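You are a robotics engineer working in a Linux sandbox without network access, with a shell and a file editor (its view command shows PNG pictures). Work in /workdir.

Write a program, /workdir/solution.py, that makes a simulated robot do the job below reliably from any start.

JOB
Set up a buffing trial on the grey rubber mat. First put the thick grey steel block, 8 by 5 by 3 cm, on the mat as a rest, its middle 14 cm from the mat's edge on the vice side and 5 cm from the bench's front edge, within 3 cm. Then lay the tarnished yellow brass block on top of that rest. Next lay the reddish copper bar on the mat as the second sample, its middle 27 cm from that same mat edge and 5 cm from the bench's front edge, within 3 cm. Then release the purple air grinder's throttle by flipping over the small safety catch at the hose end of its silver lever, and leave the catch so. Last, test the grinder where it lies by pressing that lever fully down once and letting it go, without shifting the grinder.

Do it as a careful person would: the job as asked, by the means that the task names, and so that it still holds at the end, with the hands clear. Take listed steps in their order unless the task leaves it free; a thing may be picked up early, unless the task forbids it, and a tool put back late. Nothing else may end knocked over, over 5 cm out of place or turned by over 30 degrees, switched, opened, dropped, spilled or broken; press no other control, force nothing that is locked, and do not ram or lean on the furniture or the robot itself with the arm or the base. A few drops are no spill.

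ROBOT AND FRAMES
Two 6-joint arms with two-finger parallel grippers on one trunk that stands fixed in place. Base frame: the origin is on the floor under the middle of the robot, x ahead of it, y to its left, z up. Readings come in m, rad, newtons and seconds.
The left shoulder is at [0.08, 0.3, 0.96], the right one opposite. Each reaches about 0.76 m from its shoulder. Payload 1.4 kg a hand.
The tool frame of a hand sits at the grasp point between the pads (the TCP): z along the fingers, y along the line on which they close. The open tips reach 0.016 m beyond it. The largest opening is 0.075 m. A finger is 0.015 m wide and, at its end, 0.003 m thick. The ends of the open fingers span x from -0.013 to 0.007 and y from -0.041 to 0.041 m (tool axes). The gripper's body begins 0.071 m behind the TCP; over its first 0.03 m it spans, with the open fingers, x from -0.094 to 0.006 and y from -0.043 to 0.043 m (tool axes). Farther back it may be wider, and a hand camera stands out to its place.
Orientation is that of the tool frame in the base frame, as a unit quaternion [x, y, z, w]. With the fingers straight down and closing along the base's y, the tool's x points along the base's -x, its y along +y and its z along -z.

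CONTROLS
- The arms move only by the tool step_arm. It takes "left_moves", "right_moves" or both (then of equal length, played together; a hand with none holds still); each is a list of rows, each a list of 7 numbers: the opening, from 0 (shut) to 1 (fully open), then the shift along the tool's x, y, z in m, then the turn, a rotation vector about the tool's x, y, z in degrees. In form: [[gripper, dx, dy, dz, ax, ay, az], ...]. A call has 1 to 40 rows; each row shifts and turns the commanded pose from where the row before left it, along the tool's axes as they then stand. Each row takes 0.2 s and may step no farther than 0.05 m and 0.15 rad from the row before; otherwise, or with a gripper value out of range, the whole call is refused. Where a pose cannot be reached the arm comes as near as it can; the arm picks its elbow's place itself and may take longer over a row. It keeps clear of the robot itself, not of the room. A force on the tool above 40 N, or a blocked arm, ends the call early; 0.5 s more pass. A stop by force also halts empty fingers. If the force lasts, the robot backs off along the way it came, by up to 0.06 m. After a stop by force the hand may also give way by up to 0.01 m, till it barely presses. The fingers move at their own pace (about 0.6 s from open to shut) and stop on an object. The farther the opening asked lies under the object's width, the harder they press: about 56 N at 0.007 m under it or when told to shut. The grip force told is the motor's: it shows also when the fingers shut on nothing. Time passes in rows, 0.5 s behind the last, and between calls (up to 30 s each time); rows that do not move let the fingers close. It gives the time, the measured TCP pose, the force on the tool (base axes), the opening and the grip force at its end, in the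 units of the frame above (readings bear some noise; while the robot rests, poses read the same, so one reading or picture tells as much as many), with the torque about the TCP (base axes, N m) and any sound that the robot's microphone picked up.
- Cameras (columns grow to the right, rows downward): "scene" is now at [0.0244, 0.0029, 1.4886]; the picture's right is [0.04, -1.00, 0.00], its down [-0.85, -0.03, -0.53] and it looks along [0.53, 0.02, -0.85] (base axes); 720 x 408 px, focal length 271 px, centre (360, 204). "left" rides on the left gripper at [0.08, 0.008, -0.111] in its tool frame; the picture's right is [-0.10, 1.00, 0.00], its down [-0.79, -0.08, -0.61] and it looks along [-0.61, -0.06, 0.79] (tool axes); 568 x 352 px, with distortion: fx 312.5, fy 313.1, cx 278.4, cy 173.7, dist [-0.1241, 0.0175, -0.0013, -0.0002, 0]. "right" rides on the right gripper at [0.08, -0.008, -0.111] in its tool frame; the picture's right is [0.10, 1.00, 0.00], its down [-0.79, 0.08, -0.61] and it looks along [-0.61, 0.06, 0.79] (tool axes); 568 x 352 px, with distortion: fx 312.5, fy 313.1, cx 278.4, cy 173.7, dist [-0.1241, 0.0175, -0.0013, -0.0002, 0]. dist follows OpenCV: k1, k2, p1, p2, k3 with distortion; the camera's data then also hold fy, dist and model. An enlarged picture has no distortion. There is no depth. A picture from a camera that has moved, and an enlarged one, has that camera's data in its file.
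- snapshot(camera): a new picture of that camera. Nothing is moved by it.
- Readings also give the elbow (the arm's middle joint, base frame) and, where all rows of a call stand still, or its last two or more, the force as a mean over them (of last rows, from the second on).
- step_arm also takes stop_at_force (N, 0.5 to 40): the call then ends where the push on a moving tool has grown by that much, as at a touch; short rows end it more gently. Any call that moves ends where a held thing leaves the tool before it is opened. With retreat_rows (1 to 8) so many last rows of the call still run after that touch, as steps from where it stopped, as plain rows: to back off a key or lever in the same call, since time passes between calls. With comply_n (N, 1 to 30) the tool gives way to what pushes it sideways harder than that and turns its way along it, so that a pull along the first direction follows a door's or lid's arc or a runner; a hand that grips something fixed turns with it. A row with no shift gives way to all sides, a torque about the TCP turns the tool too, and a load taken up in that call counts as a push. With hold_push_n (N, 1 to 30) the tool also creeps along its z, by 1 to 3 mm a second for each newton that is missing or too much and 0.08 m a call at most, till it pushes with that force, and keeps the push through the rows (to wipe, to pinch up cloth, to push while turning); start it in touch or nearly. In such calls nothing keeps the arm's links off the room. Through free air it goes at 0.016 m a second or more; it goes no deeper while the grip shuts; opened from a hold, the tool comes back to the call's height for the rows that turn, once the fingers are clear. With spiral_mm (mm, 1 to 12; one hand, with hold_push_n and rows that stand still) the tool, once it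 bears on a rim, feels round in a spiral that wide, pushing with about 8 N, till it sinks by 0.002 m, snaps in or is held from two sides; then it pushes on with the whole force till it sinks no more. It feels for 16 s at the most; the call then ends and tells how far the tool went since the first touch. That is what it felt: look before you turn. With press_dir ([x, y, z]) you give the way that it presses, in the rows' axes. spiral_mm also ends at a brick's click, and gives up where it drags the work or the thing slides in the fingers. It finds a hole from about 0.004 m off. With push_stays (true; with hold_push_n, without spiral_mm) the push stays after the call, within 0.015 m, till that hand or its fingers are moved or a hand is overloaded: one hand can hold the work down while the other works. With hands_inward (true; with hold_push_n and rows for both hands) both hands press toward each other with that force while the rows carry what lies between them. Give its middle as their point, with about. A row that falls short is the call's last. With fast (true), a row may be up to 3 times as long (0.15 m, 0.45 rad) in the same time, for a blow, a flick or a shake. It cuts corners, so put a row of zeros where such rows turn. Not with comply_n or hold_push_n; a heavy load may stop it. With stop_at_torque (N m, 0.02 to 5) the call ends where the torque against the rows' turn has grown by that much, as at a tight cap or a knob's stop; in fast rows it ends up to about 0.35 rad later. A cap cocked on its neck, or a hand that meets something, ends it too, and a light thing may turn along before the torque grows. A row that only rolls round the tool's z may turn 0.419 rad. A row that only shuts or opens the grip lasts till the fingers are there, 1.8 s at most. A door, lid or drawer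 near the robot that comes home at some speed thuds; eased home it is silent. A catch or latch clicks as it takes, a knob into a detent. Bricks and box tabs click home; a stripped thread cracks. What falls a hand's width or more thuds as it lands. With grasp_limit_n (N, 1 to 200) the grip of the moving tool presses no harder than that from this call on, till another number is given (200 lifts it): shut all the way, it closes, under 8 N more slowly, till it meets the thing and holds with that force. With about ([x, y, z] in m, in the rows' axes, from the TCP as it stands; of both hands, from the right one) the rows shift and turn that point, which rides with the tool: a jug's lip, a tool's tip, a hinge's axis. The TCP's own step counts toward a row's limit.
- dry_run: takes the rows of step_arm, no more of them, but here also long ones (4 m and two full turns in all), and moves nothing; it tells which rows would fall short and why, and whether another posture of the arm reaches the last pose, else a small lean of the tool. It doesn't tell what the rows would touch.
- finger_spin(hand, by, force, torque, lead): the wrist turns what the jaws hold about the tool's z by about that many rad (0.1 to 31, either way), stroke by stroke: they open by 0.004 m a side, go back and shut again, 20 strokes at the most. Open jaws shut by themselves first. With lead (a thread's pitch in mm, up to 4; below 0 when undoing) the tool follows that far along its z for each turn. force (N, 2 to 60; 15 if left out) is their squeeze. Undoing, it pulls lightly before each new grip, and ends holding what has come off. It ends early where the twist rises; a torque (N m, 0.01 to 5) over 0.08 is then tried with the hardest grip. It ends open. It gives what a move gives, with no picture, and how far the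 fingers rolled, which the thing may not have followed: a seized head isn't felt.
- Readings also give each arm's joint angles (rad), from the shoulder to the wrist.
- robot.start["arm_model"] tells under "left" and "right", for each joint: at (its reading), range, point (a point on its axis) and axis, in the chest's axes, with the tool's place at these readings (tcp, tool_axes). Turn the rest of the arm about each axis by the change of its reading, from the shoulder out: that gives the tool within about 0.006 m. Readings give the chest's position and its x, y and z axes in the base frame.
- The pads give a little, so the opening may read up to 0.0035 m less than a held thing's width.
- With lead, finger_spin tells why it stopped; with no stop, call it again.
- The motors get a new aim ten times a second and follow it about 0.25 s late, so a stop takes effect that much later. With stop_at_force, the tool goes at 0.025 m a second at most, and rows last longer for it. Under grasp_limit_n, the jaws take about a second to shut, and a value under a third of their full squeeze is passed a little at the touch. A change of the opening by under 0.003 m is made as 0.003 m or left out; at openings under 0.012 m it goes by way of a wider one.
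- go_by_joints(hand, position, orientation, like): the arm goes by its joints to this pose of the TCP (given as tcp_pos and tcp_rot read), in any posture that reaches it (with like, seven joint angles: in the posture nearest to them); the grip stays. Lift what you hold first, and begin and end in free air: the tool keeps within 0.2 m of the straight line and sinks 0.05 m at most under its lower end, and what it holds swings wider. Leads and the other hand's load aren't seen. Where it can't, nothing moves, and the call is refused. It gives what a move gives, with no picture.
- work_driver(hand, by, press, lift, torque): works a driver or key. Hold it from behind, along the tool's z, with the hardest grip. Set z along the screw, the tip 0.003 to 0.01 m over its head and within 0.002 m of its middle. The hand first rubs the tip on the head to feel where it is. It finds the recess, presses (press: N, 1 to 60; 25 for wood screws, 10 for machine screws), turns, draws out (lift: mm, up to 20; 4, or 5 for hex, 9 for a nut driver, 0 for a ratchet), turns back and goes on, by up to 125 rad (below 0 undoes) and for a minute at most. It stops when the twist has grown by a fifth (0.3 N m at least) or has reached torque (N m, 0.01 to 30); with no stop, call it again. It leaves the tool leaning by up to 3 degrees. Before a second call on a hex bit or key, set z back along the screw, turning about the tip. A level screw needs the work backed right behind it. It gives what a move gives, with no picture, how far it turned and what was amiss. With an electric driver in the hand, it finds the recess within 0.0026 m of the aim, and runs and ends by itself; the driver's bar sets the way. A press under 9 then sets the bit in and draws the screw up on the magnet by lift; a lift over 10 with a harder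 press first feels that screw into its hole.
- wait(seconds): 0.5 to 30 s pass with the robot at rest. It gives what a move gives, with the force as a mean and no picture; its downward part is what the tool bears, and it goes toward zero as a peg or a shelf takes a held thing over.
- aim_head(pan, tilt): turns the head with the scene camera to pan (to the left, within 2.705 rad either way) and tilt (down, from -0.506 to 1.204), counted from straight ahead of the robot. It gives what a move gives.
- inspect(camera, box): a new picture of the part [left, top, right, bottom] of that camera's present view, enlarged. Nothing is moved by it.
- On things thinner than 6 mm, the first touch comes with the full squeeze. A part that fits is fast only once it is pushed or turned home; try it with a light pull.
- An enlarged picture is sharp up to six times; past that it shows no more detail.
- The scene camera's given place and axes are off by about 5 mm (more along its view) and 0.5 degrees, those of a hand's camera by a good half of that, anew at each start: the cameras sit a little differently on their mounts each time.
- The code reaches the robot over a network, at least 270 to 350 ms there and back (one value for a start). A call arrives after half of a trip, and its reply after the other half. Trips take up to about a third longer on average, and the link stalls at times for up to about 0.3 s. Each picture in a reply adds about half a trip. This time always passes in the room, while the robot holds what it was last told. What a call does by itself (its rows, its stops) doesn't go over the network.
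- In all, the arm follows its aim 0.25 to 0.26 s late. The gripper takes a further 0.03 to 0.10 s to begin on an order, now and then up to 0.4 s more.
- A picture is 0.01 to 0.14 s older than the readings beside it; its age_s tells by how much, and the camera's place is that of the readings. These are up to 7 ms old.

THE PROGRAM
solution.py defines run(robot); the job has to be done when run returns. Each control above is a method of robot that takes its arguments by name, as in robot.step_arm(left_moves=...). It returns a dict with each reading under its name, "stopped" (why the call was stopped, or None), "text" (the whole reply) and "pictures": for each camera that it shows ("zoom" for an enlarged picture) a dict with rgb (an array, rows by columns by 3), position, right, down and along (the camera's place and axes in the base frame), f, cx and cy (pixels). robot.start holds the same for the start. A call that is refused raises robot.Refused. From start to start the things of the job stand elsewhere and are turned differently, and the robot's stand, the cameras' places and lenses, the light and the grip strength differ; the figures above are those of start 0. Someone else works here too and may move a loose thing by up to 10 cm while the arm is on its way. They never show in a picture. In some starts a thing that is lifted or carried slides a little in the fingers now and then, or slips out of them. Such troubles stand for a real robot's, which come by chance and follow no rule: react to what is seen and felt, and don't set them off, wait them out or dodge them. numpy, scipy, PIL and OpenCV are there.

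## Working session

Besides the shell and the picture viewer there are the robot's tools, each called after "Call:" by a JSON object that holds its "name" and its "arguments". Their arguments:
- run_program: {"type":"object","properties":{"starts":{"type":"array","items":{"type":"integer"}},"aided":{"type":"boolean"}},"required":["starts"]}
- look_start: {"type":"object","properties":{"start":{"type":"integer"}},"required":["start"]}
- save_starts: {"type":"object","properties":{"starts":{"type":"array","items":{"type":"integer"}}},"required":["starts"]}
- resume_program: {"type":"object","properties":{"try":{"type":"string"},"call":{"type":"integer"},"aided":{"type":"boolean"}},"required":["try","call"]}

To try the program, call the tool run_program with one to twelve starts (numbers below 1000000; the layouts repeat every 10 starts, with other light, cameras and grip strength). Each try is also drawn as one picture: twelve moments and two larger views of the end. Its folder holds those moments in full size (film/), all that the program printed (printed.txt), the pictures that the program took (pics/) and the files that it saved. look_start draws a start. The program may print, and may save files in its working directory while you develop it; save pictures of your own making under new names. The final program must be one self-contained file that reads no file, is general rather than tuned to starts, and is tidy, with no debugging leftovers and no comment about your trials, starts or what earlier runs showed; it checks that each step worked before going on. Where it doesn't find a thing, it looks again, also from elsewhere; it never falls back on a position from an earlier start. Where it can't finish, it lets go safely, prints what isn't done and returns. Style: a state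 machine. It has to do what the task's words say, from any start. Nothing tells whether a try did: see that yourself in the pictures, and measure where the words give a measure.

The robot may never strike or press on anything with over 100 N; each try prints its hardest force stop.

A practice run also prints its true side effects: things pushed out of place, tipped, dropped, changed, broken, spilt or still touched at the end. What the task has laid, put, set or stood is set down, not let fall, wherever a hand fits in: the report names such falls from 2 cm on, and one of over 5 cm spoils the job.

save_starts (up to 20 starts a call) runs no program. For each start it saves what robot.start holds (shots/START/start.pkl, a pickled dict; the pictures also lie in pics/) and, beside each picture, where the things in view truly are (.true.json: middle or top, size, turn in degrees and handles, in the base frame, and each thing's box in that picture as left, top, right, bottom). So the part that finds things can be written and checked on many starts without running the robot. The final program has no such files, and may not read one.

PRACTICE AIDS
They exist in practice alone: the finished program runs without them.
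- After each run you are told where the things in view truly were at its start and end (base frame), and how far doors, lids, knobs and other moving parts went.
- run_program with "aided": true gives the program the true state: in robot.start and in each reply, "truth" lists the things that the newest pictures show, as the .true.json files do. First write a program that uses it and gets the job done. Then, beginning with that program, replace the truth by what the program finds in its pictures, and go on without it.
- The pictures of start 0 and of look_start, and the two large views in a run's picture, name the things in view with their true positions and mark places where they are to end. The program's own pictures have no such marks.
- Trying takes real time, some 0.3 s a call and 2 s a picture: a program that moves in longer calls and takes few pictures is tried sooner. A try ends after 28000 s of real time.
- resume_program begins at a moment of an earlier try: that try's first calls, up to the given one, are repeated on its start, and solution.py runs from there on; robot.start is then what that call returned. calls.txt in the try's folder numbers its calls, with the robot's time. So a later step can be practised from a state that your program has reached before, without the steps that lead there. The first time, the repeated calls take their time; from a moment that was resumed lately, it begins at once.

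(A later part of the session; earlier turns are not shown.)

```bash
cd /workdir; cat src/f_bench.py src/g_sight.py
```

```text
# ---------------------------------------------------------------- the bench and the head camera

GOALS = {"steel": (0.05, -0.14), "copper": (0.05, -0.27)}


@dataclass
class Bench:
    """What has been seen, all in the head camera's reckoning."""
    mat: Pose
    edge: Pose
    vice: Pose
    grey: np.ndarray
    overview: View
    grinder: Pose = None
    lean: float = None
    pieces: dict = field(default_factory=dict)

    def level(self, points, margin=0.0):
        """The height of what lies flat under these points: bench, mat or the vice's plate."""
        on_mat, on_plate = self.mat.to_local(points), self.vice.to_local(points)
        return np.select([(on_mat[..., 0] > -margin) & (on_mat[..., 1] < margin),
                          (on_plate[..., 0] < 0.185 + margin) & (np.abs(on_plate[..., 1]) < 0.104 + margin)],
                         [MAT_Z, BENCH_Z + 0.005], BENCH_Z)

    def support(self, name, box):
        """The height at which a piece rests here; with one end propped up, at its middle."""
        steel = self.pieces.get("steel")
        if name != "steel" and steel and (np.abs(steel.pose.to_local(box.pose.p)) < steel.size / 2)[:2].all():
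            return steel.top
        middle = float(self.level(box.pose.p))
        return (middle + max(middle, self.level(box.corners(), -0.003).max())) / 2

    def goal(self, name):
        if name == "brass":
            return self.pieces["steel"].pose.p
        return self.edge.to_world((*GOALS[name], 0))

    def miss(self, name):
        return np.linalg.norm((self.pieces[name].pose.p - self.goal(name))[:2])

    def in_place(self, name):
        if name not in self.pieces or (name == "brass" and "steel" not in self.pieces):
            return False
        level = self.pieces["steel"].top if name == "brass" else MAT_Z
        return abs(self.pieces[name].bottom - level) < 0.005 and self.miss(name) < (0.014 if name == "brass" else 0.02)

    def things(self, without=()):
        boxes = [box for name, box in self.pieces.items() if name not in without]
        if self.grinder and "grinder" not in without:
            boxes += grinder_boxes(self.grinder)
        return boxes + ([] if "vice" in without else vice_boxes(self.vice))

    def slab(self):
        return span_box(self.edge, (0, 1), (-1.2, 1.2), (-0.2, MAT_Z - BENCH_Z))

    def clutter(self):
        """The back of the bench, where other work stands."""
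        return span_box(self.edge, (0.24, 1), (-1.2, 1.2), (0, 0.3))

    def landmarks(self, eye, without=()):
        """The edges that a camera at eye should see, and their weights."""
        plate = tuple(part[:2] for part in vice_outline(None))
        groups = [("mat", self.mat, mat_outline), ("vice", self.vice, lambda _: split(*plate))]
        if self.grinder:
            groups += [("grinder", self.grinder, outline) for outline in (grinder_outline, lever_outline)]
        for name, box in self.pieces.items():
            groups.append((name, box.pose, Box(flat_pose(0, 0, 0, 0), box.size).edges))
        all_lines, all_weights = [], []
        for name, pose, outline in groups:
            if name not in without:
                lines, weights = outline(pose.to_local(eye))
                lines = pose.to_world(lines)
                sights = np.linspace(lines.mean(axis=1), eye, 60)[1:]
                clear = np.ones(len(lines), bool)
                for box in self.things((name, *without)):
                    clear &= box.distance(sights).min(axis=0) > 0
                all_lines += list(lines[clear])
                all_weights += list(weights[clear])
        return np.array(all_lines).reshape(-1, 2, 3), np.array(all_weights)

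    def grey_in(self, view):
        """The mat's grey in another camera, from how its colours differ from the head camera's."""
        points = level_grid(self.edge, np.arange(0.01, 0.24, 0.008), np.arange(-0.34, 0.2, 0.008))
        here, there = view.project(points), self.overview.project(points)
        both = view.shows(here) & self.overview.shows(there)
        if both.sum() < 30:
            return self.grey
        cast = sample(view.tones, here[both]) - sample(self.overview.tones, there[both])
        return self.grey + np.clip(np.median(cast, axis=0)[1:], -0.12, 0.12)

    def settled(self, view, name, box):
        """The box slid along its line of sight until it rests on what is under it."""
        for _ in range(2):
            ray = box.pose.p - view.pose.p
            box = Box(box.pose.moved(ray * (self.support(name, box) - box.bottom) / ray[2]), box.size)
        return box

    def candidates(self, view, name, size, centre, radius, grey):
        """Places where the piece may lie in this picture, the likeliest first, with their fit."""
        poses = top_candidates(view, name, size, BENCH_Z + 0.004, centre, radius, grey, 7)
        if name != "steel" and "steel" in self.pieces:
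            steel = self.pieces["steel"]
            poses += top_candidates(view, name, size, steel.top, steel.pose.p, 0.04, grey, 2)
        found = []
        for pose in poses:
            box, fit = fit_piece(view, name, self.settled(view, name, Box(pose, size)), grey)
            free = all(other.distance(box.pose.p) > 0.005 for other in self.things((name, "steel")))
            if free and self.edge.to_local(box.pose.p)[0] > 0:
                found.append((box, fit))
        return sorted(found, key=lambda entry: -entry[1])


class Head:
    """Surveys the bench with the head camera."""

    PANS = (0.0, -0.25, 0.25, -0.6, 0.6)

    def __init__(self, robot):
        self.robot = robot
        self.wide = None

    def zoom(self, points):
        pixels, shape = self.wide.project(points), self.wide.shape
        half = shape / 2 * np.clip((np.ptp(pixels, axis=0) / shape).max(), 1 / 6, 1)
        middle = np.clip((pixels.min(axis=0) + pixels.max(axis=0)) / 2, half, shape - half)
        box = [int(side) for side in (*(middle - half), *(middle + half))]
        return View(self.robot.inspect(camera="scene", box=box)["pictures"]["zoom"])

    def overview(self, corner):
        return self.zoom(corner.to_world([(-0.03, -0.37, 0), (-0.03, 0.4, 0), (0.32, 0, 0)]))

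    def find_bench(self):
        for pan in self.PANS:
            self.robot.aim_head(pan=pan, tilt=0.85)
            self.wide = View(self.robot.snapshot(camera="scene")["pictures"]["scene"])
            mat = find_mat_corner(self.wide)
            if not mat:
                continue
            view = self.overview(mat)
            mat, firm, _ = fit_flat(view, mat, mat_outline, (7, 3, 2))
            edge = find_bench_frame(view, mat)
            if firm < 0.6 or not edge:
                continue
            patch = level_grid(mat, np.arange(0.02, 0.25, 0.01), np.arange(-0.3, -0.02, 0.01))
            grey = np.median(sample(view.tones, view.project(patch)), axis=(0, 1))[1:]
            vice = find_vice(view, edge, grey)
            if vice:
                close = self.zoom(vice.to_world([(-0.06, 0.06, 0.15), (0, -0.11, 0), (0.19, 0, 0.12)]))
                vice = fit_flat(close, vice, vice_outline, (8, 4, 2), (0.005, 0.005, 1e-5, 0.015))[0]
                return Bench(mat, edge, vice, grey, view)
        raise Setback("the mat and the vice were not found")

    def find_grinder(self, bench):
        """The grinder's pose and its catch's lean, or None for each."""
        rough = find_sleeve(bench.overview, bench.edge, bench.grey)
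        if not rough:
            return None, None
        view = self.zoom(rough.to_world([(-0.2, 0, 0), (0.1, 0, 0)]))
        fits = [fit_flat(view, Pose(rough.p, yawed(rough.yaw + swing)), grinder_outline, (12, 8, 4, 2))
                for swing in np.linspace(-0.24, 0.24, 9)]
        pose, firm, _ = max(fits, key=lambda fit: fit[1])
        if firm < 0.7:
            return None, None
        pose = find_roll(view, pose, bench.grey)
        return pose, find_lean(view, pose)

    def confirm(self, bench, name, box):
        """A close look at where a piece is thought to be."""
        view = self.zoom(box.corners())
        for other, cover in bench.pieces.items():
            if other != name and cover.top > box.top + 0.005:
                view.hide(cover.corners())
        box, _ = fit_piece(view, name, box, bench.grey, (12, 6, 3))
        return fit_piece(view, name, bench.settled(view, name, box), bench.grey, (4, 3, 2))

    def find_piece(self, bench, name):
        best = self.confirm(bench, name, bench.pieces[name]) if name in bench.pieces else (None, 0.0)
        for size in resting_sizes(name):
            if best[1] > 0.75:
                break
            found = bench.candidates(bench.overview, name, size, bench.edge.to_world((0.12, -0.03, 0)), 0.36, bench.grey)
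            for box, fit in found[:2]:
                if fit > 0.4 and best[1] < 0.85:
                    best = max(best, self.confirm(bench, name, box), key=lambda entry: entry[1])
        return best[0] if best[1] > 0.55 else None

    def survey(self, bench):
        """Looks for the loose things anew; those not seen are struck off."""
        bench.overview = self.overview(bench.mat)
        bench.grinder, bench.lean = self.find_grinder(bench)
        for name in SIZES:
            box = self.find_piece(bench, name)
            bench.pieces.pop(name, None)
            if box:
                bench.pieces[name] = box


# ---------------------------------------------------------------- the hand cameras

def finger_outline(opening):
    """The fingers' edges near their tips, in the tool frame."""
    lines = []
    for side in (-1, 1):
        inner = side * opening / 2
        lines += [[(0.006, inner + side * 0.0032, 0.011), (0.006, inner + side * 0.007, -0.015)],
                  [(-0.037, inner, -0.024), (-0.0055, inner, 0.011)]][::side]
    return np.array(lines)


def hand_picture(arm, box=None):
    """A picture from the hand and its camera's pose in the tool frame."""
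    height, width = np.shape(arm.robot.start["pictures"][arm.side]["rgb"])[:2]
    view = View(arm.robot.inspect(camera=arm.side, box=box or [0, 0, width, height])["pictures"]["zoom"])
    return view, arm.reading.inverse() @ view.pose


def calibrate_mount(arm):
    """Finds where the camera sits on the hand, from the dark open fingers before a lighter ground."""
    view, camera = hand_picture(arm)
    lines = finger_outline(arm.width)
    points = np.linspace(lines[:, 0], lines[:, 1], 10, axis=1)
    ends = view.project(lines, camera)
    normals = unit(ends[:, 1] - ends[:, 0])[:, ::-1] * (-1, 1)
    others = ends.mean(axis=1)[[1, 0, 3, 2]]
    normals *= np.sign(((ends.mean(axis=1) - others) * normals).sum(axis=1))[:, None]
    ticks = np.arange(-0.009, 0.0091, 0.0006)
    mounts = np.array(list(itertools.product(ticks, ticks, ticks)))
    pixels = view.project(points - mounts[:, None, None], camera)
    light = view.tones[..., 0]
    step = sample(light, pixels + 1.5 * normals[:, None]) - sample(light, pixels - 1.5 * normals[:, None])
    score = np.tanh(step / 0.4).mean(axis=(1, 2)) - 0.004 * ((mounts / 0.003) ** 2).sum(axis=1)
    if score.max() < 0.3:
        return False
    arm.mount = fit_edges(view, lines, np.ones(4), camera.moved, np.full(3, 0.003), mounts[score.argmax()], (2, 2))
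    return True


def hand_view(arm):
    """The hand's picture at the pose now believed, with the hand itself masked out."""
    view, camera = hand_picture(arm)
    view.pose = arm.pose @ camera.moved(arm.mount)
    for side in (-1, 1):
        for upper, lower in zip(FINGER, FINGER[1:]):
            view.hide(arm.pose.to_world([(x, side * (arm.width / 2 + out), z) for z, far, thick in (upper, lower)
                                         for x in (0.006, far) for out in (0, thick)]))
    view.hide(arm.pose.to_world(list(itertools.product((-0.094, 0.008), (-0.06, 0.06), (-0.052, -0.1)))))
    return view


def likely_shifts(view, lines, weights, reach=50, count=4):
    """The shifts in the picture that lay these lines best on its edges."""
    ends = view.project(lines)
    score = np.zeros((2 * reach + 1,) * 2, np.float32)
    for (a, b), weight in zip(ends, weights):
        length = np.linalg.norm(b - a)
        points = np.linspace(a, b, int(np.clip(length / 5, 2, 30)))
        points = points[view.shows(points, -reach / 2)]
        if len(points) > 1:
            normal = np.float32((b - a)[::-1] * (-1, 1) / length)
            slope = view.slopes[0] * normal[0] + view.slopes[1] * normal[1]
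            slope *= 1 - view.hidden[..., None]
            patches = [cv2.getRectSubPix(slope, score.shape, tuple(point.tolist())) for point in points]
            firm = firmness(np.mean(patches, axis=0) * 0.6)
            score += weight * np.sqrt(len(points)) * ndimage.maximum_filter(firm, 5)
    score = cv2.GaussianBlur(score, (0, 0), 2)
    shifts = []
    for _ in range(count):
        row, column = np.unravel_index(score.argmax(), score.shape)
        shifts.append(np.array([column - reach, row - reach]))
        score[max(row - 8, 0):row + 9, max(column - 8, 0):column + 9] = 0
    return shifts


def match_hand(arm, view, bench, focus, without=()):
    """Lays the known edges on the hand's picture and so corrects the hand's pose and the view's."""
    lines, weights = bench.landmarks(view.pose.p, without)
    ahead = (view.pose.to_local(lines)[..., 2] > 0.04).all(axis=1)
    lines, weights = lines[ahead], weights[ahead]
    weights = weights / (1 + (np.linalg.norm(lines.mean(axis=1) - focus, axis=1) / 0.25) ** 2)
    tcp, depth = arm.pose.p, view.pose.to_local(focus)[2]

    def camera_at(step):
        return view.pose.nudged(step, tcp)

    def attempt(shift, reaches):
        start = np.r_[-view.pose.R[:, :2] @ shift * depth / view.f, 0, 0, 0]
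        step = fit_edges(view, lines, weights, camera_at, spread, start, reaches)
        firm, _ = edge_support(view, lines, weights, camera_at(step))
        return firm - 0.004 * ((step / spread) ** 2).sum(), step

    spread = np.repeat((0.004, 0.008) if arm.matched else (0.01, 0.04), 3)
    shifts = [np.zeros(2)] + likely_shifts(view, lines, weights)
    fit, step = max((attempt(shift, reaches) for shift in shifts for reaches in ((12, 8, 5, 3, 2), (5, 3, 2))),
                    key=lambda entry: entry[0])
    if fit < 0.55:
        return False
    arm.error = np.r_[arm.error[:3] + step[:3], turn_vector(turn(step[3:]) @ turn(arm.error[3:]))]
    arm.matched = True
    view.pose = camera_at(step)
    return True


def refind_piece(view, bench, name):
    """The piece where the hand's matched picture shows it; None if it is not near its known place."""
    known, grey = bench.pieces[name], bench.grey_in(view)
    best = fit_piece(view, name, known, grey, (4, 3, 2), spread=(0.004, 0.004, 1e-5, 0.06))
    if best[1] < 0.7:
        best = max([best] + bench.candidates(view, name, known.size, known.pose.p, 0.06, grey), key=lambda entry: entry[1])
    if best[1] < 0.6:
        return None
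    found = best[0].pose
    return Box(Pose(found.p, yawed(known.pose.yaw + wrap(found.yaw - known.pose.yaw, np.pi))), known.size)


def refind_load(arm, view, load):
    """The held piece in the tool frame, after it may have slid or swung between the pads."""
    camera = arm.pose.inverse() @ view.pose
    lines, weights = load.edges(camera.p)

    def motion(state):
        return np.array([state[0], state[1], state[2], 0, state[3], 0])
    fits = []
    for sink in (0.0, 0.005):
        start = np.r_[arm.pose.R.T @ (-sink * UP), 0]
        state = fit_edges(view, lines, weights, lambda state: camera.nudged(-motion(state), load.pose.p),
                          np.array([0.005, 0.001, 0.005, 0.1]), start, (12, 7, 4, 2))
        box = Box(load.pose.nudged(motion(state), load.pose.p), load.size)
        fits.append((edge_support(view, *box.edges(camera.p), camera)[0], box))
    firm, box = max(fits, key=lambda entry: entry[0])
    return box if firm > 0.6 else load
```

```bash
cd /workdir; cat src/h_plan.py src/i_tool.py src/j_job.py
```

```text
# ---------------------------------------------------------------- planning

TILTS = np.radians([15, 22, 29, 35, 40, 45, 49, 53])
LEANS = np.radians([0, -6, 6, -12, 12, -20, 20])
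TIP_GAP = 0.003
STANDOFF = 0.06
LIFT = 0.03


@dataclass
class Grip:
    """A way to hold a piece: heading in quarter turns from its length, and tilt."""
    arm: Arm
    quarter: int
    tilt: float

    def width(self, size):
        return size[1 - self.quarter % 2]

    def opening(self, size):
        return min(FULL_OPENING, self.width(size) + 0.022)

    def poses(self, bench, boxes, lean=0.0):
        """Where the tool stands when it holds each of these boxes."""
        size, centres = boxes[0].size, np.array([box.pose.p for box in boxes])
        R = aimed(np.array([box.pose.yaw for box in boxes]) + self.quarter * np.pi / 2, self.tilt, lean)
        half = self.opening(size) / 2
        floor = centres[:, 2] - size[2] / 2 + TIP_GAP
        for side in (-1, 1):
            floor = np.maximum(floor, bench.level(centres + side * half * R[..., 1], 0.006) + TIP_GAP / 2)
        top = centres[:, 2] + size[2] / 2
        tips = np.maximum(floor + half * abs(np.sin(lean)), top - 0.03)
        p = np.column_stack([centres[:, :2], (tips + top) / 2])
        return p + R[..., 2] * ((tips - (R @ TIP)[:, 2] - p[:, 2]) / R[:, 2, 2])[:, None], R

    def pose(self, bench, box, lean=0.0):
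        return Pose(*(stack[0] for stack in self.poses(bench, [box], lean)))


@dataclass
class Move:
    name: str
    grip: Grip
    lean: float
    source: Box
    target: Box


def standing_off(pose, distance=STANDOFF):
    return pose.moved(-distance * pose.R[:, 2])


def reach_costs(spare):
    return np.where(spare > 0.008, (np.maximum(0.04 - spare, 0) / 0.016) ** 2, np.inf)


def contact_costs(arm, bench, p, R, opening, without):
    """How awkward it is to bring the fingertips to each pose along the tool's axis; inf if unsafe."""
    spare = np.minimum.reduce([arm.solve(at, R)[0] for at in (p, p + LIFT * UP, p - STANDOFF * R[..., 2])])
    costs = reach_costs(spare)
    ok = np.isfinite(costs)
    if ok.any():
        p, R, balls = p[ok], R[ok], hand_balls(opening)
        gap = clearance([bench.slab()] + bench.things(), p, R, balls[balls[:, 2] < -0.06])
        for back in (0.0, STANDOFF / 2, STANDOFF):
            at = p - back * R[..., 2]
            gap = np.minimum(gap, clearance(bench.things(without), at, R, balls, arm.solve(at, R)[1], 0.02))
        behind = clearance([bench.clutter()], p, R, balls)
        costs[ok] += np.where(gap < 0.002, np.inf, (np.maximum(0.02 - gap, 0) / 0.006) ** 2 + (np.minimum(behind, 0) / 0.015) ** 2)
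    return costs


def grip_costs(bench, name, grips, boxes, lean=0.0):
    """A table of costs, grips by boxes."""
    without = (name, "steel") if boxes[0].bottom > MAT_Z + 0.01 else (name,)
    if name == "steel" and bench.in_place("brass"):
        without += ("brass",)
    return np.array([contact_costs(grip.arm, bench, *grip.poses(bench, boxes, lean), grip.opening(boxes[0].size), without)
                     + ((grip.tilt - 0.55) / 0.5) ** 2 + (lean / 0.1) ** 2 + grip.quarter % 2 for grip in grips])


def room_costs(bench, name, boxes):
    """How tight each box lies to the other things and to the bench's front edge."""
    things = bench.things((name, "steel") if boxes[0].bottom > MAT_Z + 0.01 else (name, "brass"))
    costs = []
    for box in boxes:
        points = box_balls(box)[:, :3]
        gap = min(other.distance(points).min() for other in things)
        front = bench.edge.to_local(points)[:, 0].min()
        costs.append(np.inf if gap < 0.004 else (max(0.025 - gap, 0) / 0.009) ** 2 + (max(0.02 - front, 0) / 0.008) ** 2)
    return np.array(costs)


def lying(size, place, level, yaws):
    return [Box(flat_pose(*place[:2], level + size[2] / 2, yaw), size) for yaw in yaws]


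def goal_boxes(bench, name):
    """The piece at its goal, turned every way, and what speaks against each."""
    size, yaws = bench.pieces[name].size, np.radians(np.arange(0, 360, 7.5))
    if name == "brass":
        steel = bench.pieces["steel"]
        boxes = lying(size, steel.pose.p, steel.top, steel.pose.yaw + yaws)
        return boxes, room_costs(bench, name, boxes) + 4 * np.sin(yaws) ** 2
    boxes = lying(size, bench.goal(name), MAT_Z, bench.edge.yaw + yaws)
    for box in boxes:
        overhang = 0.01 - bench.edge.to_local(box.corners())[:, 0].min()
        box.pose = box.pose.moved(max(overhang, 0) * bench.edge.R[:, 0])
    return boxes, room_costs(bench, name, boxes)


def spare_boxes(bench, name):
    """Free places where the piece can wait, clear of the mat's side edge."""
    size, boxes = bench.pieces[name].size, []
    for x, y in itertools.product((0.06, 0.1), (0.14, 0.1, 0.06, -0.055, -0.21, -0.3)):
        place = bench.edge.to_world((x, y, 0))
        boxes += lying(size, place, float(bench.level(place)), np.radians(np.arange(0, 360, 15)))
    costs = room_costs(bench, name, boxes)
    return [box for box, cost in zip(boxes, costs) if cost < 6], costs[costs < 6]


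def plan_move(bench, arms, name):
    """The best way to take a piece to its goal, or else to a place from which it can get there."""
    source = bench.pieces[name]
    grips = [Grip(arm, quarter, tilt) for arm in arms for quarter in range(4) for tilt in TILTS
             if source.size[1 - quarter % 2] < FULL_OPENING - 0.012]
    leaning = np.array([grip_costs(bench, name, grips, [source], lean)[:, 0] for lean in LEANS])
    levels = [grip.pose(bench, source).moved(LIFT * UP) for grip in grips]
    spare = np.array([grip.arm.solve(level.p, level.R)[0] for grip, level in zip(grips, levels)])
    leaning[1:] += reach_costs(spare)
    picks = leaning.min(axis=0)[:, None]
    targets, costs = goal_boxes(bench, name)
    puts = grip_costs(bench, name, grips, targets) + costs
    total = picks + puts
    if total.min() > 10:
        stops, costs = spare_boxes(bench, name)
        if stops:
            table = grip_costs(bench, name, grips, stops)
            relay = picks + table + costs + (table + puts.min(axis=1)[:, None]).min(axis=0)
            if relay.min() + 4 < total.min():
                total, targets = relay, stops
    if not np.isfinite(total.min()):
        raise Setback(f"no safe way was found to move the {name}")
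    grip, target = np.unravel_index(total.argmin(), total.shape)
    return Move(name, grips[grip], LEANS[leaning[:, grip].argmin()], source, targets[target])


def plan_touch(bench, arms, frames, tip, opening, heading, leeway, tilt):
    """The arm and the hand's pose, in a part's frame, for keeping the fingertips at this point of
    the part while it moves through the frames, near the heading and the tilt wished for."""
    swings, tilts = np.array(list(itertools.product(np.linspace(-2.5, 2.5, 11), np.radians(np.arange(35, 72, 2))))).T
    R = aimed(heading + leeway * swings, tilts)
    p = tip - R @ TIP
    total = np.array([sum(contact_costs(arm, bench, frame.to_world(p), frame.R @ R, opening, ("grinder",))
                          for frame in frames) for arm in arms]) + swings ** 2 + ((tilts - tilt) / 0.2) ** 2
    if not np.isfinite(total.min()):
        raise Setback("no hand can reach the grinder safely")
    arm, best = np.unravel_index(total.argmin(), total.shape)
    return arms[arm], Pose(p[best], R[best])


def plan_lookout(arm, bench, focus, contact):
    """A pose with room to spare from which the hand's camera sees the focus and what lies around it."""
    heading, _, tilt = Rotation.from_matrix(contact.R).as_euler("ZXY")
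    swings, tilts, backs = np.array(list(itertools.product(
        np.linspace(-1.2, 1.2, 13), np.linspace(0.25, 0.95, 8), (0.11, 0.135, 0.16)))).T
    R = aimed(heading + swings, tilts)
    p = focus - backs[:, None] * R[..., 2]
    spare, forearm = arm.solve(p, R)
    gap = clearance(bench.things() + [bench.slab()], p, R, hand_balls(FULL_OPENING), forearm, 0.06)
    awkward = 0.008 * np.abs(swings) + 0.02 * np.abs(tilts - min(wrap(np.pi - tilt), 0.6)) + 0.05 * np.abs(backs - 0.125)
    best = np.argmax(np.minimum(gap, 0.032) - awkward - (spare < 0.005))
    return Pose(p[best], R[best])


def plan_route(arm, bench, goal, load=None, without=()):
    """Poses that lead clear of everything to the goal; a load stays low and over the bench."""
    start = arm.pose
    balls = hand_balls(arm.width if load else max(arm.width, arm.opening))
    if load:
        balls = np.vstack([balls, box_balls(load)])
    things = bench.things(without) + [bench.slab()]

    def gaps(p, R):
        spare, forearm = arm.solve(p, R)
        gap = clearance(things, p, R, balls, forearm, 0.02 if arm.matched else 0.06)
        gap = np.minimum(gap, clearance([bench.clutter()], p, R, balls) + 0.04)
        off = load is not None and bench.edge.to_local(p)[:, 0] < 0.025
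        return np.where((spare < 0) | off, -1.0, gap)

    first, last = (Rotation.from_matrix(pose.R).as_euler("ZXY") for pose in (start, goal))
    for angles, pose in ((first, start), (last, goal)):
        outward = np.arctan2(*(pose.p - arm.linkage.base)[1::-1])
        angles[0], angles[2] = outward + wrap(angles[0] - outward), wrap(np.pi - angles[2])
    lifts = (0, 0.012, 0.025, 0.04, 0.06, 0.085, 0.12) if load else (0, 0.02, 0.04, 0.065, 0.095, 0.13, 0.17, 0.21)
    backs = (-0.025, 0, 0.025) if load else (-0.05, 0, 0.05, 0.1)
    nodes = [start, goal]
    distance = np.linalg.norm(goal.p - start.p)
    for share in np.linspace(0, 1, 3 + int(distance / 0.05)):
        twists = {0.0, 0.5, 1.0, share}
        for twist, lift, back in itertools.product(twists, lifts, backs):
            heading, lean, tilt = first + twist * (last - first)
            place = start.p + share * (goal.p - start.p) + lift * UP - back * bench.edge.R[:, 0]
            nodes.append(Pose(place, aimed(heading, tilt, lean)))
    p, R = np.array([node.p for node in nodes]), np.array([node.R for node in nodes])
    room = gaps(p, R)
    apart = np.linalg.norm(p[:, None] - p, axis=-1)
    swing = np.arccos(np.clip((np.einsum("aij,bij->ab", R, R) - 1) / 2, -1, 1))
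    height = (p[:, 2] - p[:2, 2].min()) * (25 if load else 0)
    costs = apart * (1 + (height[:, None] + height) / 2) + 0.04 * swing + 0.002
    costs[apart + 0.04 * swing > 0.08] = np.inf

    def eased(places):
        """Near the two ends, no more room is asked for than these have."""
        return (room[:2] + 0.25 * np.linalg.norm(places[:, None] - p[:2], axis=-1)).min(axis=1)

    for wanted in (0.02, 0.013, 0.007, 0.002):
        def passable(a, b):
            places, axes = between(a, b)
            return (gaps(places, axes) >= np.minimum(wanted, eased(places) - 0.002)).all()
        kept = np.r_[0, 1, 2 + np.flatnonzero(room[2:] >= np.minimum(wanted + 0.002, eased(p[2:])))]
        route = cheapest_route([nodes[k] for k in kept], costs[np.ix_(kept, kept)], passable)
        if route:
            return route
    raise Setback(f"no clear way was found for the {arm.side} hand")


# ---------------------------------------------------------------- working the grinder

CATCH_HOLD = np.array([0.0, -0.002, 0.013])  # where the fingertips go, in the catch's frame


def twist_catch(arm, grinder, start, lean):
    """Turns the pinched catch about its hinge until it clicks; gives the lean reached.
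    A pure twist, unlike a push, does not shove the grinder along the mat."""
    pivot = catch_frame(grinder, 0).p + arm.reading.p - start.p
    held, done = Pose(arm.reading.p, arm.aim.R), 0.0
    for goal in CATCH_FLIPPED - lean + np.radians([-10, -5, -2, 1, 4, 7]):
        if goal > done:
            angles = np.linspace(done, goal, 2 + int((goal - done) / 0.045))[1:]
            arm.play([held.nudged(np.r_[0, 0, 0, angle * grinder.R[:, 1]], pivot) for angle in angles])
            done = goal
            if arm.clicked and goal > CATCH_FLIPPED - lean - 0.15:
                break
    return lean + done


def leave_catch(arm, grinder, lean):
    """Draws the slightly opened fingers out along the catch; the lower one has little room."""
    arm.set_opening(0.008)
    out = catch_frame(grinder, lean).R[:, 2]
    arm.close_in(arm.pose.moved(0.02 * out), step=0.003)
    arm.close_in(arm.pose.moved(0.015 * UP))


class Throttle:
    """One stroke of the lever. The push grows in steps while the fingertips are kept over the
    grinder's axis, since it would roll away under a push from aside."""

    TOUCH, STEP = 1.5, 1.4  # N
    LASTING = 7.2  # N; a harder push must never stand still, or the arm counts as blocked
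    SPRING = 10.0  # how much the lever's force grows per rad, as a share of its preload

    def __init__(self, arm, grinder, grasp):
        self.arm, self.found, self.grasp = arm, grinder, grasp
        self.grinder = righted(grinder)
        self.offset = np.zeros(3)
        self.force = self.angle = 0.0
        self.clicked = False

    def play(self, frames, forces):
        aims = [(frame @ self.grasp).moved(self.offset) for frame in frames]
        try:
            self.arm.play([Pose(*self.arm.as_read(aim.p, aim.R)) for aim in aims],
                          [-force * frame.R[:, 2] for frame, force in zip(frames, forces)])
        finally:
            self.clicked |= self.arm.clicked
        self.force = forces[-1]

    def stroke(self, angles, forces):
        self.play([lever_frame(self.grinder, angle) for angle in angles], forces)

    def touch(self):
        """Lays the fingertips on the lever, rolls it to the top and feels how high it stands."""
        shares = np.r_[0, 0, np.linspace(0, 1, 4)]
        self.play([lever_frame(righted(self.found, share), 0) for share in shares], np.r_[0.7, [self.TOUCH] * 5])
        rest = lever_frame(self.grinder, 0)
        height = rest.to_local(self.arm.tip)[2]
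        if abs(height) > 0.007:
            raise Setback("the fingertips did not meet the lever")
        self.offset = height * rest.R[:, 2]

    def angles(self, forces):
        """How far the lever should yield to other pushes than the present one."""
        return np.clip((forces / self.force * (1 + self.SPRING * self.angle) - 1) / self.SPRING, 0, LEVER_TRAVEL)

    def press(self):
        rest = lever_frame(self.grinder, 0).moved(self.offset)
        while self.force + self.STEP < self.LASTING and self.angle < 0.9 * LEVER_TRAVEL:
            self.stroke([self.angle] * 2, self.force + self.STEP * np.array([0.5, 1]))
            ahead, aside, height = rest.to_local(self.arm.tip)
            if abs(aside) > 0.007:
                raise Setback("the grinder rolls away under the fingertips")
            self.angle = np.clip(-height / (0.094 + ahead), 0, LEVER_TRAVEL)
            self.offset = self.offset - 0.6 * aside * rest.R[:, 1]
        needed = 1 + 1.15 * self.force * (1 + self.SPRING * LEVER_TRAVEL) / (1 + self.SPRING * self.angle)
        for peak in (needed, 1.4 * needed):
            rising = np.linspace(self.force, peak - 0.6, 2 + int((peak - self.force) / 1.5))
            forces = np.r_[rising[1:], peak, rising[::-1]]
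            self.stroke(self.angles(forces), forces)
            if self.clicked:
                return
        raise Setback("the lever did not click")

    def release(self):
        forces = np.linspace(self.force, 0, 8)
        self.stroke(self.angles(forces), forces)

# ---------------------------------------------------------------- the job

class Job:
    """The state machine: each state is a method that returns the next state, or None at the end."""

    SETBACKS = 16

    def __init__(self, robot):
        self.head = Head(robot)
        self.arms = [Arm(robot, side) for side in ("left", "right")]
        self.arm = None  # the arm that is out over the bench
        self.lookout = None
        self.bench = None
        self.move = None
        self.load = None  # the held piece, in the tool frame
        self.grasp = None  # the hand's pose in the frame of the catch or the lever
        self.missing = None
        self.tested = False
        self.setbacks = 0

    def run(self):
        state = self.begin
        while state:
            try:
                state = state()
            except Setback as setback:
                print(f"{state.__name__}: {setback}")
                self.setbacks += 1
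                state = self.recover if self.setbacks <= self.SETBACKS + 3 else None
        undone = self.undone()
        print("Not done: " + ", ".join(undone) if undone else "All done.")

    def undone(self):
        """The steps that are still open, in their order."""
        bench = self.bench
        steps = {name: bench and bench.in_place(name) for name in SIZES}
        steps["catch"] = self.tested if not bench or bench.lean is None else bench.lean > CATCH_FLIPPED - 0.17
        steps["lever"] = self.tested
        return [name for name, done in steps.items() if not done]

    # -- states: looking and choosing

    def begin(self):
        for arm in self.arms:
            arm.withdraw()
            arm.set_opening(FULL_OPENING)
            calibrate_mount(arm)
        return self.survey

    def survey(self):
        self.bench = self.bench or self.head.find_bench()
        self.head.survey(self.bench)
        return self.choose

    def choose(self):
        undone = self.undone()
        if not undone or self.setbacks >= self.SETBACKS:
            return None
        step = undone[0]
        if self.bench.lean is None or (step in SIZES and step not in self.bench.pieces):
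            self.missing = "grinder" if self.bench.lean is None else step
            return self.search
        if step in SIZES:
            self.move = plan_move(self.bench, self.arms, step)
            self.arm = self.move.grip.arm
            return self.reach
        return self.pinch if step == "catch" else self.touch

    def search(self):
        raise Setback(f"the {self.missing} is not to be seen")

    # -- states: moving a piece

    def reach(self):
        arm, name = self.arm, self.move.name
        self.look_out(self.move.source.pose.p, self.pick_pose())
        self.sight_piece(name)
        move = self.move = plan_move(self.bench, [arm], name)
        arm.set_opening(move.grip.opening(move.source.size))
        self.travel(standing_off(self.pick_pose()))
        self.sight_piece(move.name)
        return self.grip

    def grip(self):
        move, arm = self.move, self.arm
        arm.approach(self.pick_pose())
        box = move.source = self.bench.pieces[move.name]
        level = move.grip.pose(self.bench, box)
        arm.set_opening(0.0)
        self.load = Box(level.inverse() @ box.pose, box.size)
        self.check_hold()
        arm.lift(level, LIFT, 9.81 * DENSITIES[move.name] * box.size.prod())
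        arm.settle(level.moved(LIFT * UP), 0.006)
        self.check_hold()
        return self.carry

    def carry(self):
        move, arm = self.move, self.arm
        self.travel(standing_off(self.put_pose().moved(LIFT * UP), 0.04))
        self.check_hold()
        view = hand_view(arm)
        self.load = refind_load(arm, view, self.load)
        view.hide(arm.pose.to_world(self.load.corners()), 6)
        match_hand(arm, view, self.bench, move.target.pose.p, (move.name,))
        return self.lay

    def lay(self):
        arm, contact = self.arm, self.put_pose()
        arm.close_in(contact.moved(LIFT * UP), step=0.006)
        arm.settle(contact.moved(0.022 * UP), 0.003)
        self.check_hold()
        arm.relax(arm.aims_toward(contact.moved(-0.002 * UP), 1.0, 0.004))
        self.bench.pieces[self.move.name] = self.move.target
        return self.let_go

    def let_go(self):
        self.load = None
        self.arm.set_opening(self.move.grip.opening(self.move.source.size))
        return self.clear

    # -- states: the grinder

    def pinch(self):
        grinder, lean = self.bench.grinder, max(self.bench.lean, CATCH_LOCKED + 0.07)
        frames = [catch_frame(grinder, angle) for angle in np.linspace(lean, CATCH_FLIPPED, 3)]
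        opening = np.interp(lean, (0.1, 0.6), (0.02, 0.01))
        self.arm, self.grasp = plan_touch(self.bench, self.arms, frames, CATCH_HOLD, opening, -np.pi / 2, 0.14, 0.75)
        contact = frames[0] @ self.grasp
        self.come_over(contact, opening, 0.02 * frames[0].R[:, 2])
        self.arm.close_in(contact)
        self.steer_to(contact)
        self.arm.set_opening(0.0)
        if not 0.0005 < self.arm.width < 0.006:
            self.arm.set_opening(opening)
            raise Setback("the catch is not between the fingertips")
        self.bench.lean = lean
        return self.flip

    def flip(self):
        grinder, lean = self.bench.grinder, self.bench.lean
        try:
            lean = twist_catch(self.arm, grinder, catch_frame(grinder, lean) @ self.grasp, lean)
        finally:
            leave_catch(self.arm, grinder, lean)
        return self.clear

    def touch(self):
        """A flat hand that points away from its shoulder is stiffest against the grinder's rolling."""
        grinder = self.bench.grinder
        frames = [lever_frame(grinder, 0), lever_frame(righted(grinder), LEVER_TRAVEL)]
        self.arm, self.grasp = plan_touch(self.bench, self.arms, frames, np.zeros(3), 0.004, -1.75, 0.22, 1.17)
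        contact = frames[0] @ self.grasp
        self.come_over(contact, 0.004, 0.01 * UP)
        self.steer_to(contact.moved(0.006 * UP))
        self.arm.close_in(contact, step=0.003)
        return self.press

    def press(self):
        throttle = Throttle(self.arm, self.bench.grinder, self.grasp)
        try:
            throttle.touch()
            throttle.press()
            throttle.release()
        finally:
            self.tested = throttle.clicked
            self.arm.relax()
            self.arm.close_in(self.arm.pose.moved(0.025 * UP))
        return self.clear

    # -- states: getting clear

    def clear(self):
        arm = self.arm
        if arm.tip[2] < MAT_Z + 0.1:
            arm.follow([standing_off(arm.pose, 0.05).moved(0.012 * UP)], 0.012)
        try:
            self.travel(arm.parked())
        except Setback:
            self.travel(self.lookout)
            self.travel(arm.parked())
        arm.matched, self.arm = False, None
        return self.survey

    def recover(self):
        """What is still held is taken back to where it lay, or failing that lowered where it is."""
        if not self.arm:
            return self.survey if self.setbacks <= self.SETBACKS else None
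        if self.load and self.holds():
            if self.arm.push.any() and self.move.target is not self.move.source:
                self.move.target = self.move.source
                return self.carry
            held = Box(self.arm.pose @ self.load.pose, self.load.size)
            drop = held.corners()[:, 2].min() - self.bench.support(self.move.name, held)
            self.arm.relax(self.arm.aims_toward(self.arm.pose.moved(-drop * UP), 1.0, 0.004))
            return self.let_go
        self.arm.relax()
        if self.load:
            return self.let_go
        return self.clear

    # -- shared by the states

    def pick_pose(self):
        return self.move.grip.pose(self.bench, self.bench.pieces[self.move.name], self.move.lean)

    def put_pose(self):
        move = self.move
        pose = move.grip.pose(self.bench, move.target)
        held = Box(pose @ self.load.pose, self.load.size)
        shift = move.target.pose.p - held.pose.p
        shift[2] = move.target.bottom - held.corners()[:, 2].min()
        return pose.moved(shift)

    def travel(self, goal):
        without = (self.move.name,) if self.load else ()
        self.arm.follow(plan_route(self.arm, self.bench, goal, self.load, without), 0.018 if self.load else 0.03)

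    def look_out(self, focus, contact):
        self.lookout = plan_lookout(self.arm, self.bench, focus, contact)
        self.arm.set_opening(FULL_OPENING)
        self.travel(self.lookout)

    def sight(self, focus):
        view = hand_view(self.arm)
        if not match_hand(self.arm, view, self.bench, focus):
            raise Setback("the hand's picture does not match the bench")
        return view

    def sight_piece(self, name):
        known, error = self.bench.pieces[name], self.arm.error
        found = refind_piece(self.sight(known.pose.p), self.bench, name)
        if not found or np.linalg.norm(found.pose.p - known.pose.p) > 0.012:
            self.arm.error = error
            raise Setback(f"the {name} is no longer where it was")
        self.bench.pieces[name] = found

    def sight_grinder(self, focus):
        grinder, view = self.bench.grinder, self.sight(focus)
        lines, weights = grinder_outline(grinder.to_local(view.pose.p))
        if edge_support(view, grinder.to_world(lines), weights)[0] < 0.6:
            raise Setback("the grinder is no longer where it was")

    def come_over(self, contact, opening, rise):
        """Brings the fingertips to hover over a part of the grinder."""
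        grinder, arm, hover = self.bench.grinder, self.arm, contact.moved(rise)
        self.look_out(grinder.to_world((-0.03, 0.04, 0)), contact)
        self.sight_grinder(grinder.p)
        arm.set_opening(opening)
        self.travel(standing_off(hover, 0.015).moved(0.01 * UP))
        arm.close_in(hover)
        self.sight_grinder(contact.p)
        arm.settle(hover)

    def steer_to(self, goal):
        """Corrects the hand by sight until it is seen to be at the goal."""
        for _ in range(5):
            self.sight_grinder(goal.p)
            if np.linalg.norm(self.arm.pose.p - goal.p) < 0.002:
                return
            self.arm.close_in(goal, 0.8)

    def holds(self):
        return abs(self.arm.width + 0.001 - self.move.grip.width(self.load.size)) < 0.006

    def check_hold(self):
        if not self.holds():
            raise Setback(f"the {self.move.name} is not in the hand")


def run(robot):
    Job(robot).run()
```

```bash
cd /workdir; cat dev/dbg.py dev/trace.py dev/sum.sh dev/build.sh dev/py.sh dev/pics.py; cat dev/draw.py; ls runs | tail -12
```

```text
# ======== development harness ========
import pickle as _pk, sys as _sys, time as _time, traceback as _tb
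from PIL import Image as _Im
np.set_printoptions(precision=1, suppress=True, linewidth=250)
_F=open('log.txt','w'); LOG=[]; _N=[0]; _T={}
def say(*a,**k): print(*a,file=_F,flush=True,**k)
def keep(tag, r):
    LOG.append((tag, r)); return r
def _draw(view, lines, pose=None, col=(0,255,0), im=None):
    if im is None:
        im=view.rgb.copy(); m=view.hidden>0.5; im[m]=(im[m]*0.7+np.array([0,0,60])).astype(np.uint8)
    if len(lines):
      for e in view.project(np.array(lines),pose):
        if np.abs(e).max()<1e4: cv2.line(im,tuple((e[0]*16).astype(int)),tuple((e[1]*16).astype(int)),col,1,cv2.LINE_AA,4)
    return im
def _save(im,tag,flip=True):
    _N[0]+=1; _Im.fromarray(im[::-1,::-1] if flip else im).save(f'd{_N[0]:02d}_{tag}.png'); return f'd{_N[0]:02d}'
def _wrap(owner,name,after):
    g=globals(); f=g[name] if owner is None else getattr(owner,name)
    def w(*a,**k):
        t=_time.time()
        try: r=f(*a,**k)
        except Setback:
            if name=='play': after(None,0,*a,**k)
            raise
        after(r,_time.time()-t,*a,**k); return r
    w.__name__=name
    if owner is None: g[name]=w
    else: setattr(owner,name,w)
_take=Arm.take
def _tk(self,reply): _take(self,reply); self.reply=reply
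Arm.take=_tk
def _play(r,t,arm,cmds,*a,**k):
    fr=_sys._getframe(2); names=[]
    while fr and len(names)<2:
        if fr.f_code.co_name not in('w','<lambda>'): names.append(fr.f_code.co_name)
        fr=fr.f_back
    rp=arm.reply
    txt=[l for l in rp['text'].split('\n') if not l.startswith(('left_','right_','clock','chest','head','left joints','right joints','pictures','stopped'))]
    tr=''
    for x in rp.get('truth') or []:
        if x['name']==_T.get('watch') and 'centre' in x: tr=f"T{np.array(x['centre'])*1000}"
    say(f" t{rp['clock']:5.1f} {arm.side[0]} {'<'.join(names)[:22]} n{len(cmds)} p{arm.pose.p*1000} lag{(arm.reading.p-cmds[-1].p)*1000}{np.degrees(turn_vector(arm.reading.R@cmds[-1].R.T))} w{arm.width*1000:.1f}",rp['stopped'] or '', *txt,tr)
_wrap(Arm,'play',_play)
import copy as _cp
_mh=match_hand
def match_hand(arm,view,bench,focus,without=(),**k):
    keep('match',dict(rgb=view.rgb,f=view.f,centre=view.centre,pose=(view.pose.p,view.pose.R),hidden=view.hidden>0.5,reading=(arm.reading.p,arm.reading.R),error=arm.error,matched=arm.matched,focus=focus,without=without,bench=_flat(bench),side=arm.side,mount=arm.mount,width=arm.width))
    before=view.pose; t=_time.time(); r=_mh(arm,view,bench,focus,without,**k)
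    L,w=bench.landmarks(view.pose.p,without); ok=(view.pose.to_local(L)[...,2]>0.04).all(axis=1); L,w=L[ok],w[ok]
    n=_save(_draw(view,L,im=_draw(view,L,before,(255,0,0))),'match')
    say(f"MATCH {n} {r} firm {edge_support(view,L,w)[0]:.2f} err {arm.error[:3]*1000}{np.degrees(arm.error[3:])} {_time.time()-t:.1f}s"); return r
def _flat(b):
    P=lambda q:None if q is None else (q.p,q.R)
    return dict(mat=P(b.mat),edge=P(b.edge),vice=P(b.vice),grinder=P(b.grinder),grey=b.grey,pieces={n:(P(x.pose),x.size) for n,x in b.pieces.items()})
def _refind(r,t,view,bench,name):
    k=bench.pieces[name]
    say('REFIND',name,None if r is None else ((r.pose.p-k.pose.p)*1000,round(np.degrees(r.pose.yaw-k.pose.yaw),1),round(fit_piece(view,name,r,bench.grey_in(view),(2,2))[1],2)))
_wrap(None,'refind_piece',_refind)
def _load(r,t,arm,view,load):
    cam=arm.pose.inverse()@view.pose
    n=_save(_draw(view,r.edges(cam.p)[0],cam,im=_draw(view,load.edges(cam.p)[0],cam,(255,0,0))),'load')
    say('LOAD',n,(arm.pose.R@(r.pose.p-load.pose.p))*1000,np.degrees(turn_vector(r.pose.R@load.pose.R.T)),round(edge_support(view,*r.edges(cam.p),cam)[0],2))
_wrap(None,'refind_load',_load)
_hp=hand_picture
def hand_picture(arm,*a,**k):
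    r=_hp(arm,*a,**k); _T['pic']=r; return r
def _mount(r,t,arm):
    v,cam=_T['pic']; n=_save(_draw(v,finger_outline(arm.width),cam.moved(arm.mount)),'mount'); say('MOUNT',n,arm.side,r,arm.mount*1000)
_wrap(None,'calibrate_mount',_mount)
def _survey(r,t,head,b):
    v=b.overview; L=b.landmarks(v.pose.p)[0]; n=_save(_draw(v,np.concatenate([L,b.vice.to_world(vice_outline(None)[0])])),'survey',False)
    say('SURVEY',n,f'{t:.0f}s','edge',b.edge.p*1000,round(np.degrees(b.edge.yaw),1),'vice',b.edge.to_local(b.vice.p)*1000,'grinder',b.grinder and (b.edge.to_local(b.grinder.p)*1000,'%.0f roll %.0f lean %s'%(np.degrees(b.grinder.yaw),np.degrees(np.arcsin(b.grinder.R[2,1])),None if b.lean is None else round(np.degrees(b.lean)))),*[f"{k}{b.edge.to_local(x.pose.p)*1000}{np.degrees(wrap(x.pose.yaw,np.pi)):.0f}" for k,x in b.pieces.items()])
_wrap(Head,'survey',_survey)
def _plan(m,t,b,arms,name,*a):
    _T['watch']={'steel':'rough steel block','brass':'tarnished brass block','copper':'tarnished copper bar'}[name]
    say('PLAN',name,m.grip.arm.side,'q',m.grip.quarter,'tilt',round(np.degrees(m.grip.tilt)),'lean',round(np.degrees(m.lean)),'to',b.edge.to_local(m.target.pose.p)*1000,round(np.degrees(m.target.pose.yaw)),f'{t:.0f}s')
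_wrap(None,'plan_move',_plan)
_wrap(Head,'confirm',lambda r,t,h,b,name,box:say('    confirm',name,round(r[1],2),(r[0].pose.p-box.pose.p)*1000))
_print=print
def print(*a,**k):
    _print(*a,**k)
    if 'file' not in k: _print('PRINT',*a,file=_F,flush=True)
_run=run
def run(robot):
    try: globals().get('experiment',_run)(robot)
    except Exception: say(_tb.format_exc()); _print('EXCEPTION',_tb.format_exc()[-300:])
    finally: _pk.dump(LOG, open('log.pkl','wb'))
def _state(arm,g,tag=''):
    T={x['name']:x for x in arm.reply.get('truth') or []}
    txt=[l for l in arm.reply['text'].split('\n') if not l.startswith(('left_','right_','clock','chest','head','left joints','right joints','pictures','stops so'))]
    c=T.get('throttle safety catch',{}); d=T.get('air die grinder',{}).get('centre',(0,0,0)); _T.setdefault('g0',d)
    say('  ',tag,'tip',g.to_local(arm.tip)*1000,'w%.1f'%(arm.width*1000),'F%.1f'%np.linalg.norm(arm.push),'c',c.get('now'),'l',T.get('throttle lever',{}).get('now'),'g',(np.array(d)-_T['g0'])@g.R*1000,'roll',round(np.degrees(np.arcsin(c.get('axis',(0,0,0))[2]))),*txt)
def _p2(r,t,arm,*a,**k):
    fr=_sys._getframe(2); names=[]
    while fr: names.append(fr.f_code.co_name); fr=fr.f_back
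    for n in ('twist_catch','leave_catch','release','press','steer_to'):
        if n in names: _state(arm,rolled(_T['job'].bench.grinder,0),n[:5]); break
_wrap(Arm,'play',_p2)
_wrap(None,'plan_touch',lambda r,t,*a: say('TOUCH',r[0].side,Rotation.from_matrix(r[1].R).as_euler('ZXY',degrees=True)))
def experiment(robot):
    job=_T['job']=Job(robot); job.SETBACKS=_T.get('setbacks',5); job.run()
#!/bin/bash
# usage: sum.sh RUN_PREFIX  -> compact log
for d in /workdir/runs/$1*; do echo "== $(basename $d)"; grep -v "^ t\|^MOUNT\|^   \|^MATCH.*True firm 0.[89]" $d/log.txt | sed 's/np.float64//; s/ edge.*grinder/ g/; s/array//; s/  */ /g; s/\[ /[/g' | cut -c1-${2:-190}; done
#!/bin/bash
cd /workdir; cat src/*.py dev/dbg.py "$@" > solution.py; python -m py_compile solution.py && rm -rf __pycache__
#!/bin/bash
# usage: py.sh script.py [args]
cd /workdir; s=$1; shift
cat src/*.py dev/draw.py $s > /tmp/_run_$$.py; python /tmp/_run_$$.py "$@"
import sys,glob
from PIL import Image, ImageDraw
run=sorted(glob.glob('/workdir/runs/*'+sys.argv[1]))[-1]; cols=int(sys.argv[2])
ims=[]
for k in sys.argv[3:]:
    for f in sorted(glob.glob(f'{run}/d{int(k):02d}_*.png' if k.isdigit() else f'{run}/{k}')):
        i=Image.open(f).convert('RGB'); ImageDraw.Draw(i).text((4,4),f.split('/')[-1],fill=(255,255,0)); ims.append(i)
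w=min(i.width for i in ims); ims=[i.resize((w,i.height*w//i.width),Image.LANCZOS) if i.width!=w else i for i in ims]; h=max(i.height for i in ims)
M=Image.new('RGB',(w*cols,h*((len(ims)+cols-1)//cols)))
for k,i in enumerate(ims): M.paste(i,((k%cols)*w,(k//cols)*h))
M.save('/tmp/a.png')
import pickle, json, time, sys
from PIL import Image
np.set_printoptions(precision=4, suppress=True, linewidth=200)
def draw(view, lines, pose=None, col=(0,255,0), im=None, k=2):
    if im is None: im=cv2.resize(view.rgb,None,fx=k,fy=k,interpolation=cv2.INTER_CUBIC)
    for e in view.project(np.array(lines),pose):
        e=((e+0.5)*k-0.5)*16
        if np.abs(e).max()<1e6: cv2.line(im,tuple(e[0].astype(int)),tuple(e[1].astype(int)),col,1,cv2.LINE_AA,4)
    return im
def sheet(ims,cols,path='/tmp/a.png'):
    w=max(i.shape[1] for i in ims); h=max(i.shape[0] for i in ims)
    M=np.zeros((h*((len(ims)+cols-1)//cols),w*cols,3),np.uint8)
    for k,i in enumerate(ims): M[(k//cols)*h:(k//cols)*h+i.shape[0],(k%cols)*w:(k%cols)*w+i.shape[1]]=i
    Image.fromarray(M).save(path)
NAMES={'steel':'rough steel block','brass':'tarnished brass block','copper':'tarnished copper bar'}
def true_box(truth,name):
    t=[t for t in truth if t['name']==NAMES[name]]
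    if not t: return None
    t=t[0]
    return Box(Pose(np.array(t['centre']),yawed(np.radians(t['yaw']))),np.array(t['size']))
import glob, os
def load_pic(path):
    d=json.load(open(path[:-4]+'.json')); d['rgb']=np.array(Image.open(path).convert('RGB')); return d
def layout(k):
    T={}
    for kk in (k%10,k%10+10):
        for c in ['scene','left','right']:
            for t in json.load(open(f'/workdir/shots/{kk}/pics/000_{c}.true.json'))['things']:
                if 'centre' in t: T.setdefault(t['name'],t)
    return list(T.values())
def stand(k):
    m=[t for t in layout(k) if t['name']=='rubber bench mat'][0]['centre']
    return np.array([m[0]-0.631,m[1]+0.244,0])
class FakeArm:
    pose=Arm.pose
def unflat(b):
    P=lambda q:None if q is None else Pose(*q)
    return Bench(P(b['mat']),P(b['edge']),P(b['vice']),b['grey'],None,P(b['grinder']),None,{n:Box(P(x[0]),x[1]) for n,x in b['pieces'].items()})
def matches(run):
    out=[]
    for tag,m in pickle.load(open(sorted(glob.glob(f'/workdir/runs/*{run}'))[-1]+'/log.pkl','rb')):
        if tag!='match': continue
        p,R=m['pose']; v=View(dict(rgb=m['rgb'],f=m['f'],cx=m['centre'][0]+.5,cy=m['centre'][1]+.5,position=p,right=R[:,0],down=R[:,1],along=R[:,2])); v.hidden=m['hidden'].astype(np.float32)
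        a=FakeArm(); a.reading=Pose(*m['reading']); a.error=m['error']; a.matched=m['matched']; a.side=m['side']; a.mount=m['mount']; a.width=m['width']
        out.append((a,v,unflat(m['bench']),m['focus'],m['without']))
    return out
class FakeRobot: pass
def world(k,done=True):
    rb=FakeRobot(); rb.start=pickle.load(open(f'/workdir/shots/{k}/start.pkl','rb')); o=stand(k)
    arms=[Arm(rb,s) for s in ('left','right')]
    P=lambda x,y,z,a: flat_pose(x+o[0],y+o[1],z,np.radians(a))
    b=Bench(P(.4047,.116,MAT_Z,-1),P(.4,.116,BENCH_Z,0),P(.4,.438,BENCH_Z,0),USUAL_GREY,None,P(.557,.026,AXIS_Z,78),CATCH_LOCKED,{n:true_box(layout(k),n) for n in SIZES})
    if done:
        for n in SIZES:
            for it in range(3):
                b.pieces[n]=plan_move(b,arms,n).target
                if b.in_place(n): break
    return b,arms
def mk(r):
    v=View(dict(rgb=r['rgb'],f=r['f'],cx=r['centre'][0]+.5,cy=r['centre'][1]+.5,position=r['pose'][0],right=r['pose'][1][:,0],down=r['pose'][1][:,1],along=r['pose'][1][:,2]))
    if 'hidden' in r: v.hidden=r['hidden'].astype(np.float32)
    return v
def kept(run): return pickle.load(open(sorted(glob.glob(f'/workdir/runs/*{run}'))[-1]+'/log.pkl','rb'))
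def roll_of(g): return round(np.degrees(np.arctan2(g.R[2,1],g.R[2,2])),1)
021_start5
022_start20
022_start21
022_start5
023_start20
024_start20
025_start0
025_start5
026_start3
026_start31
026_start32
026_start5
```

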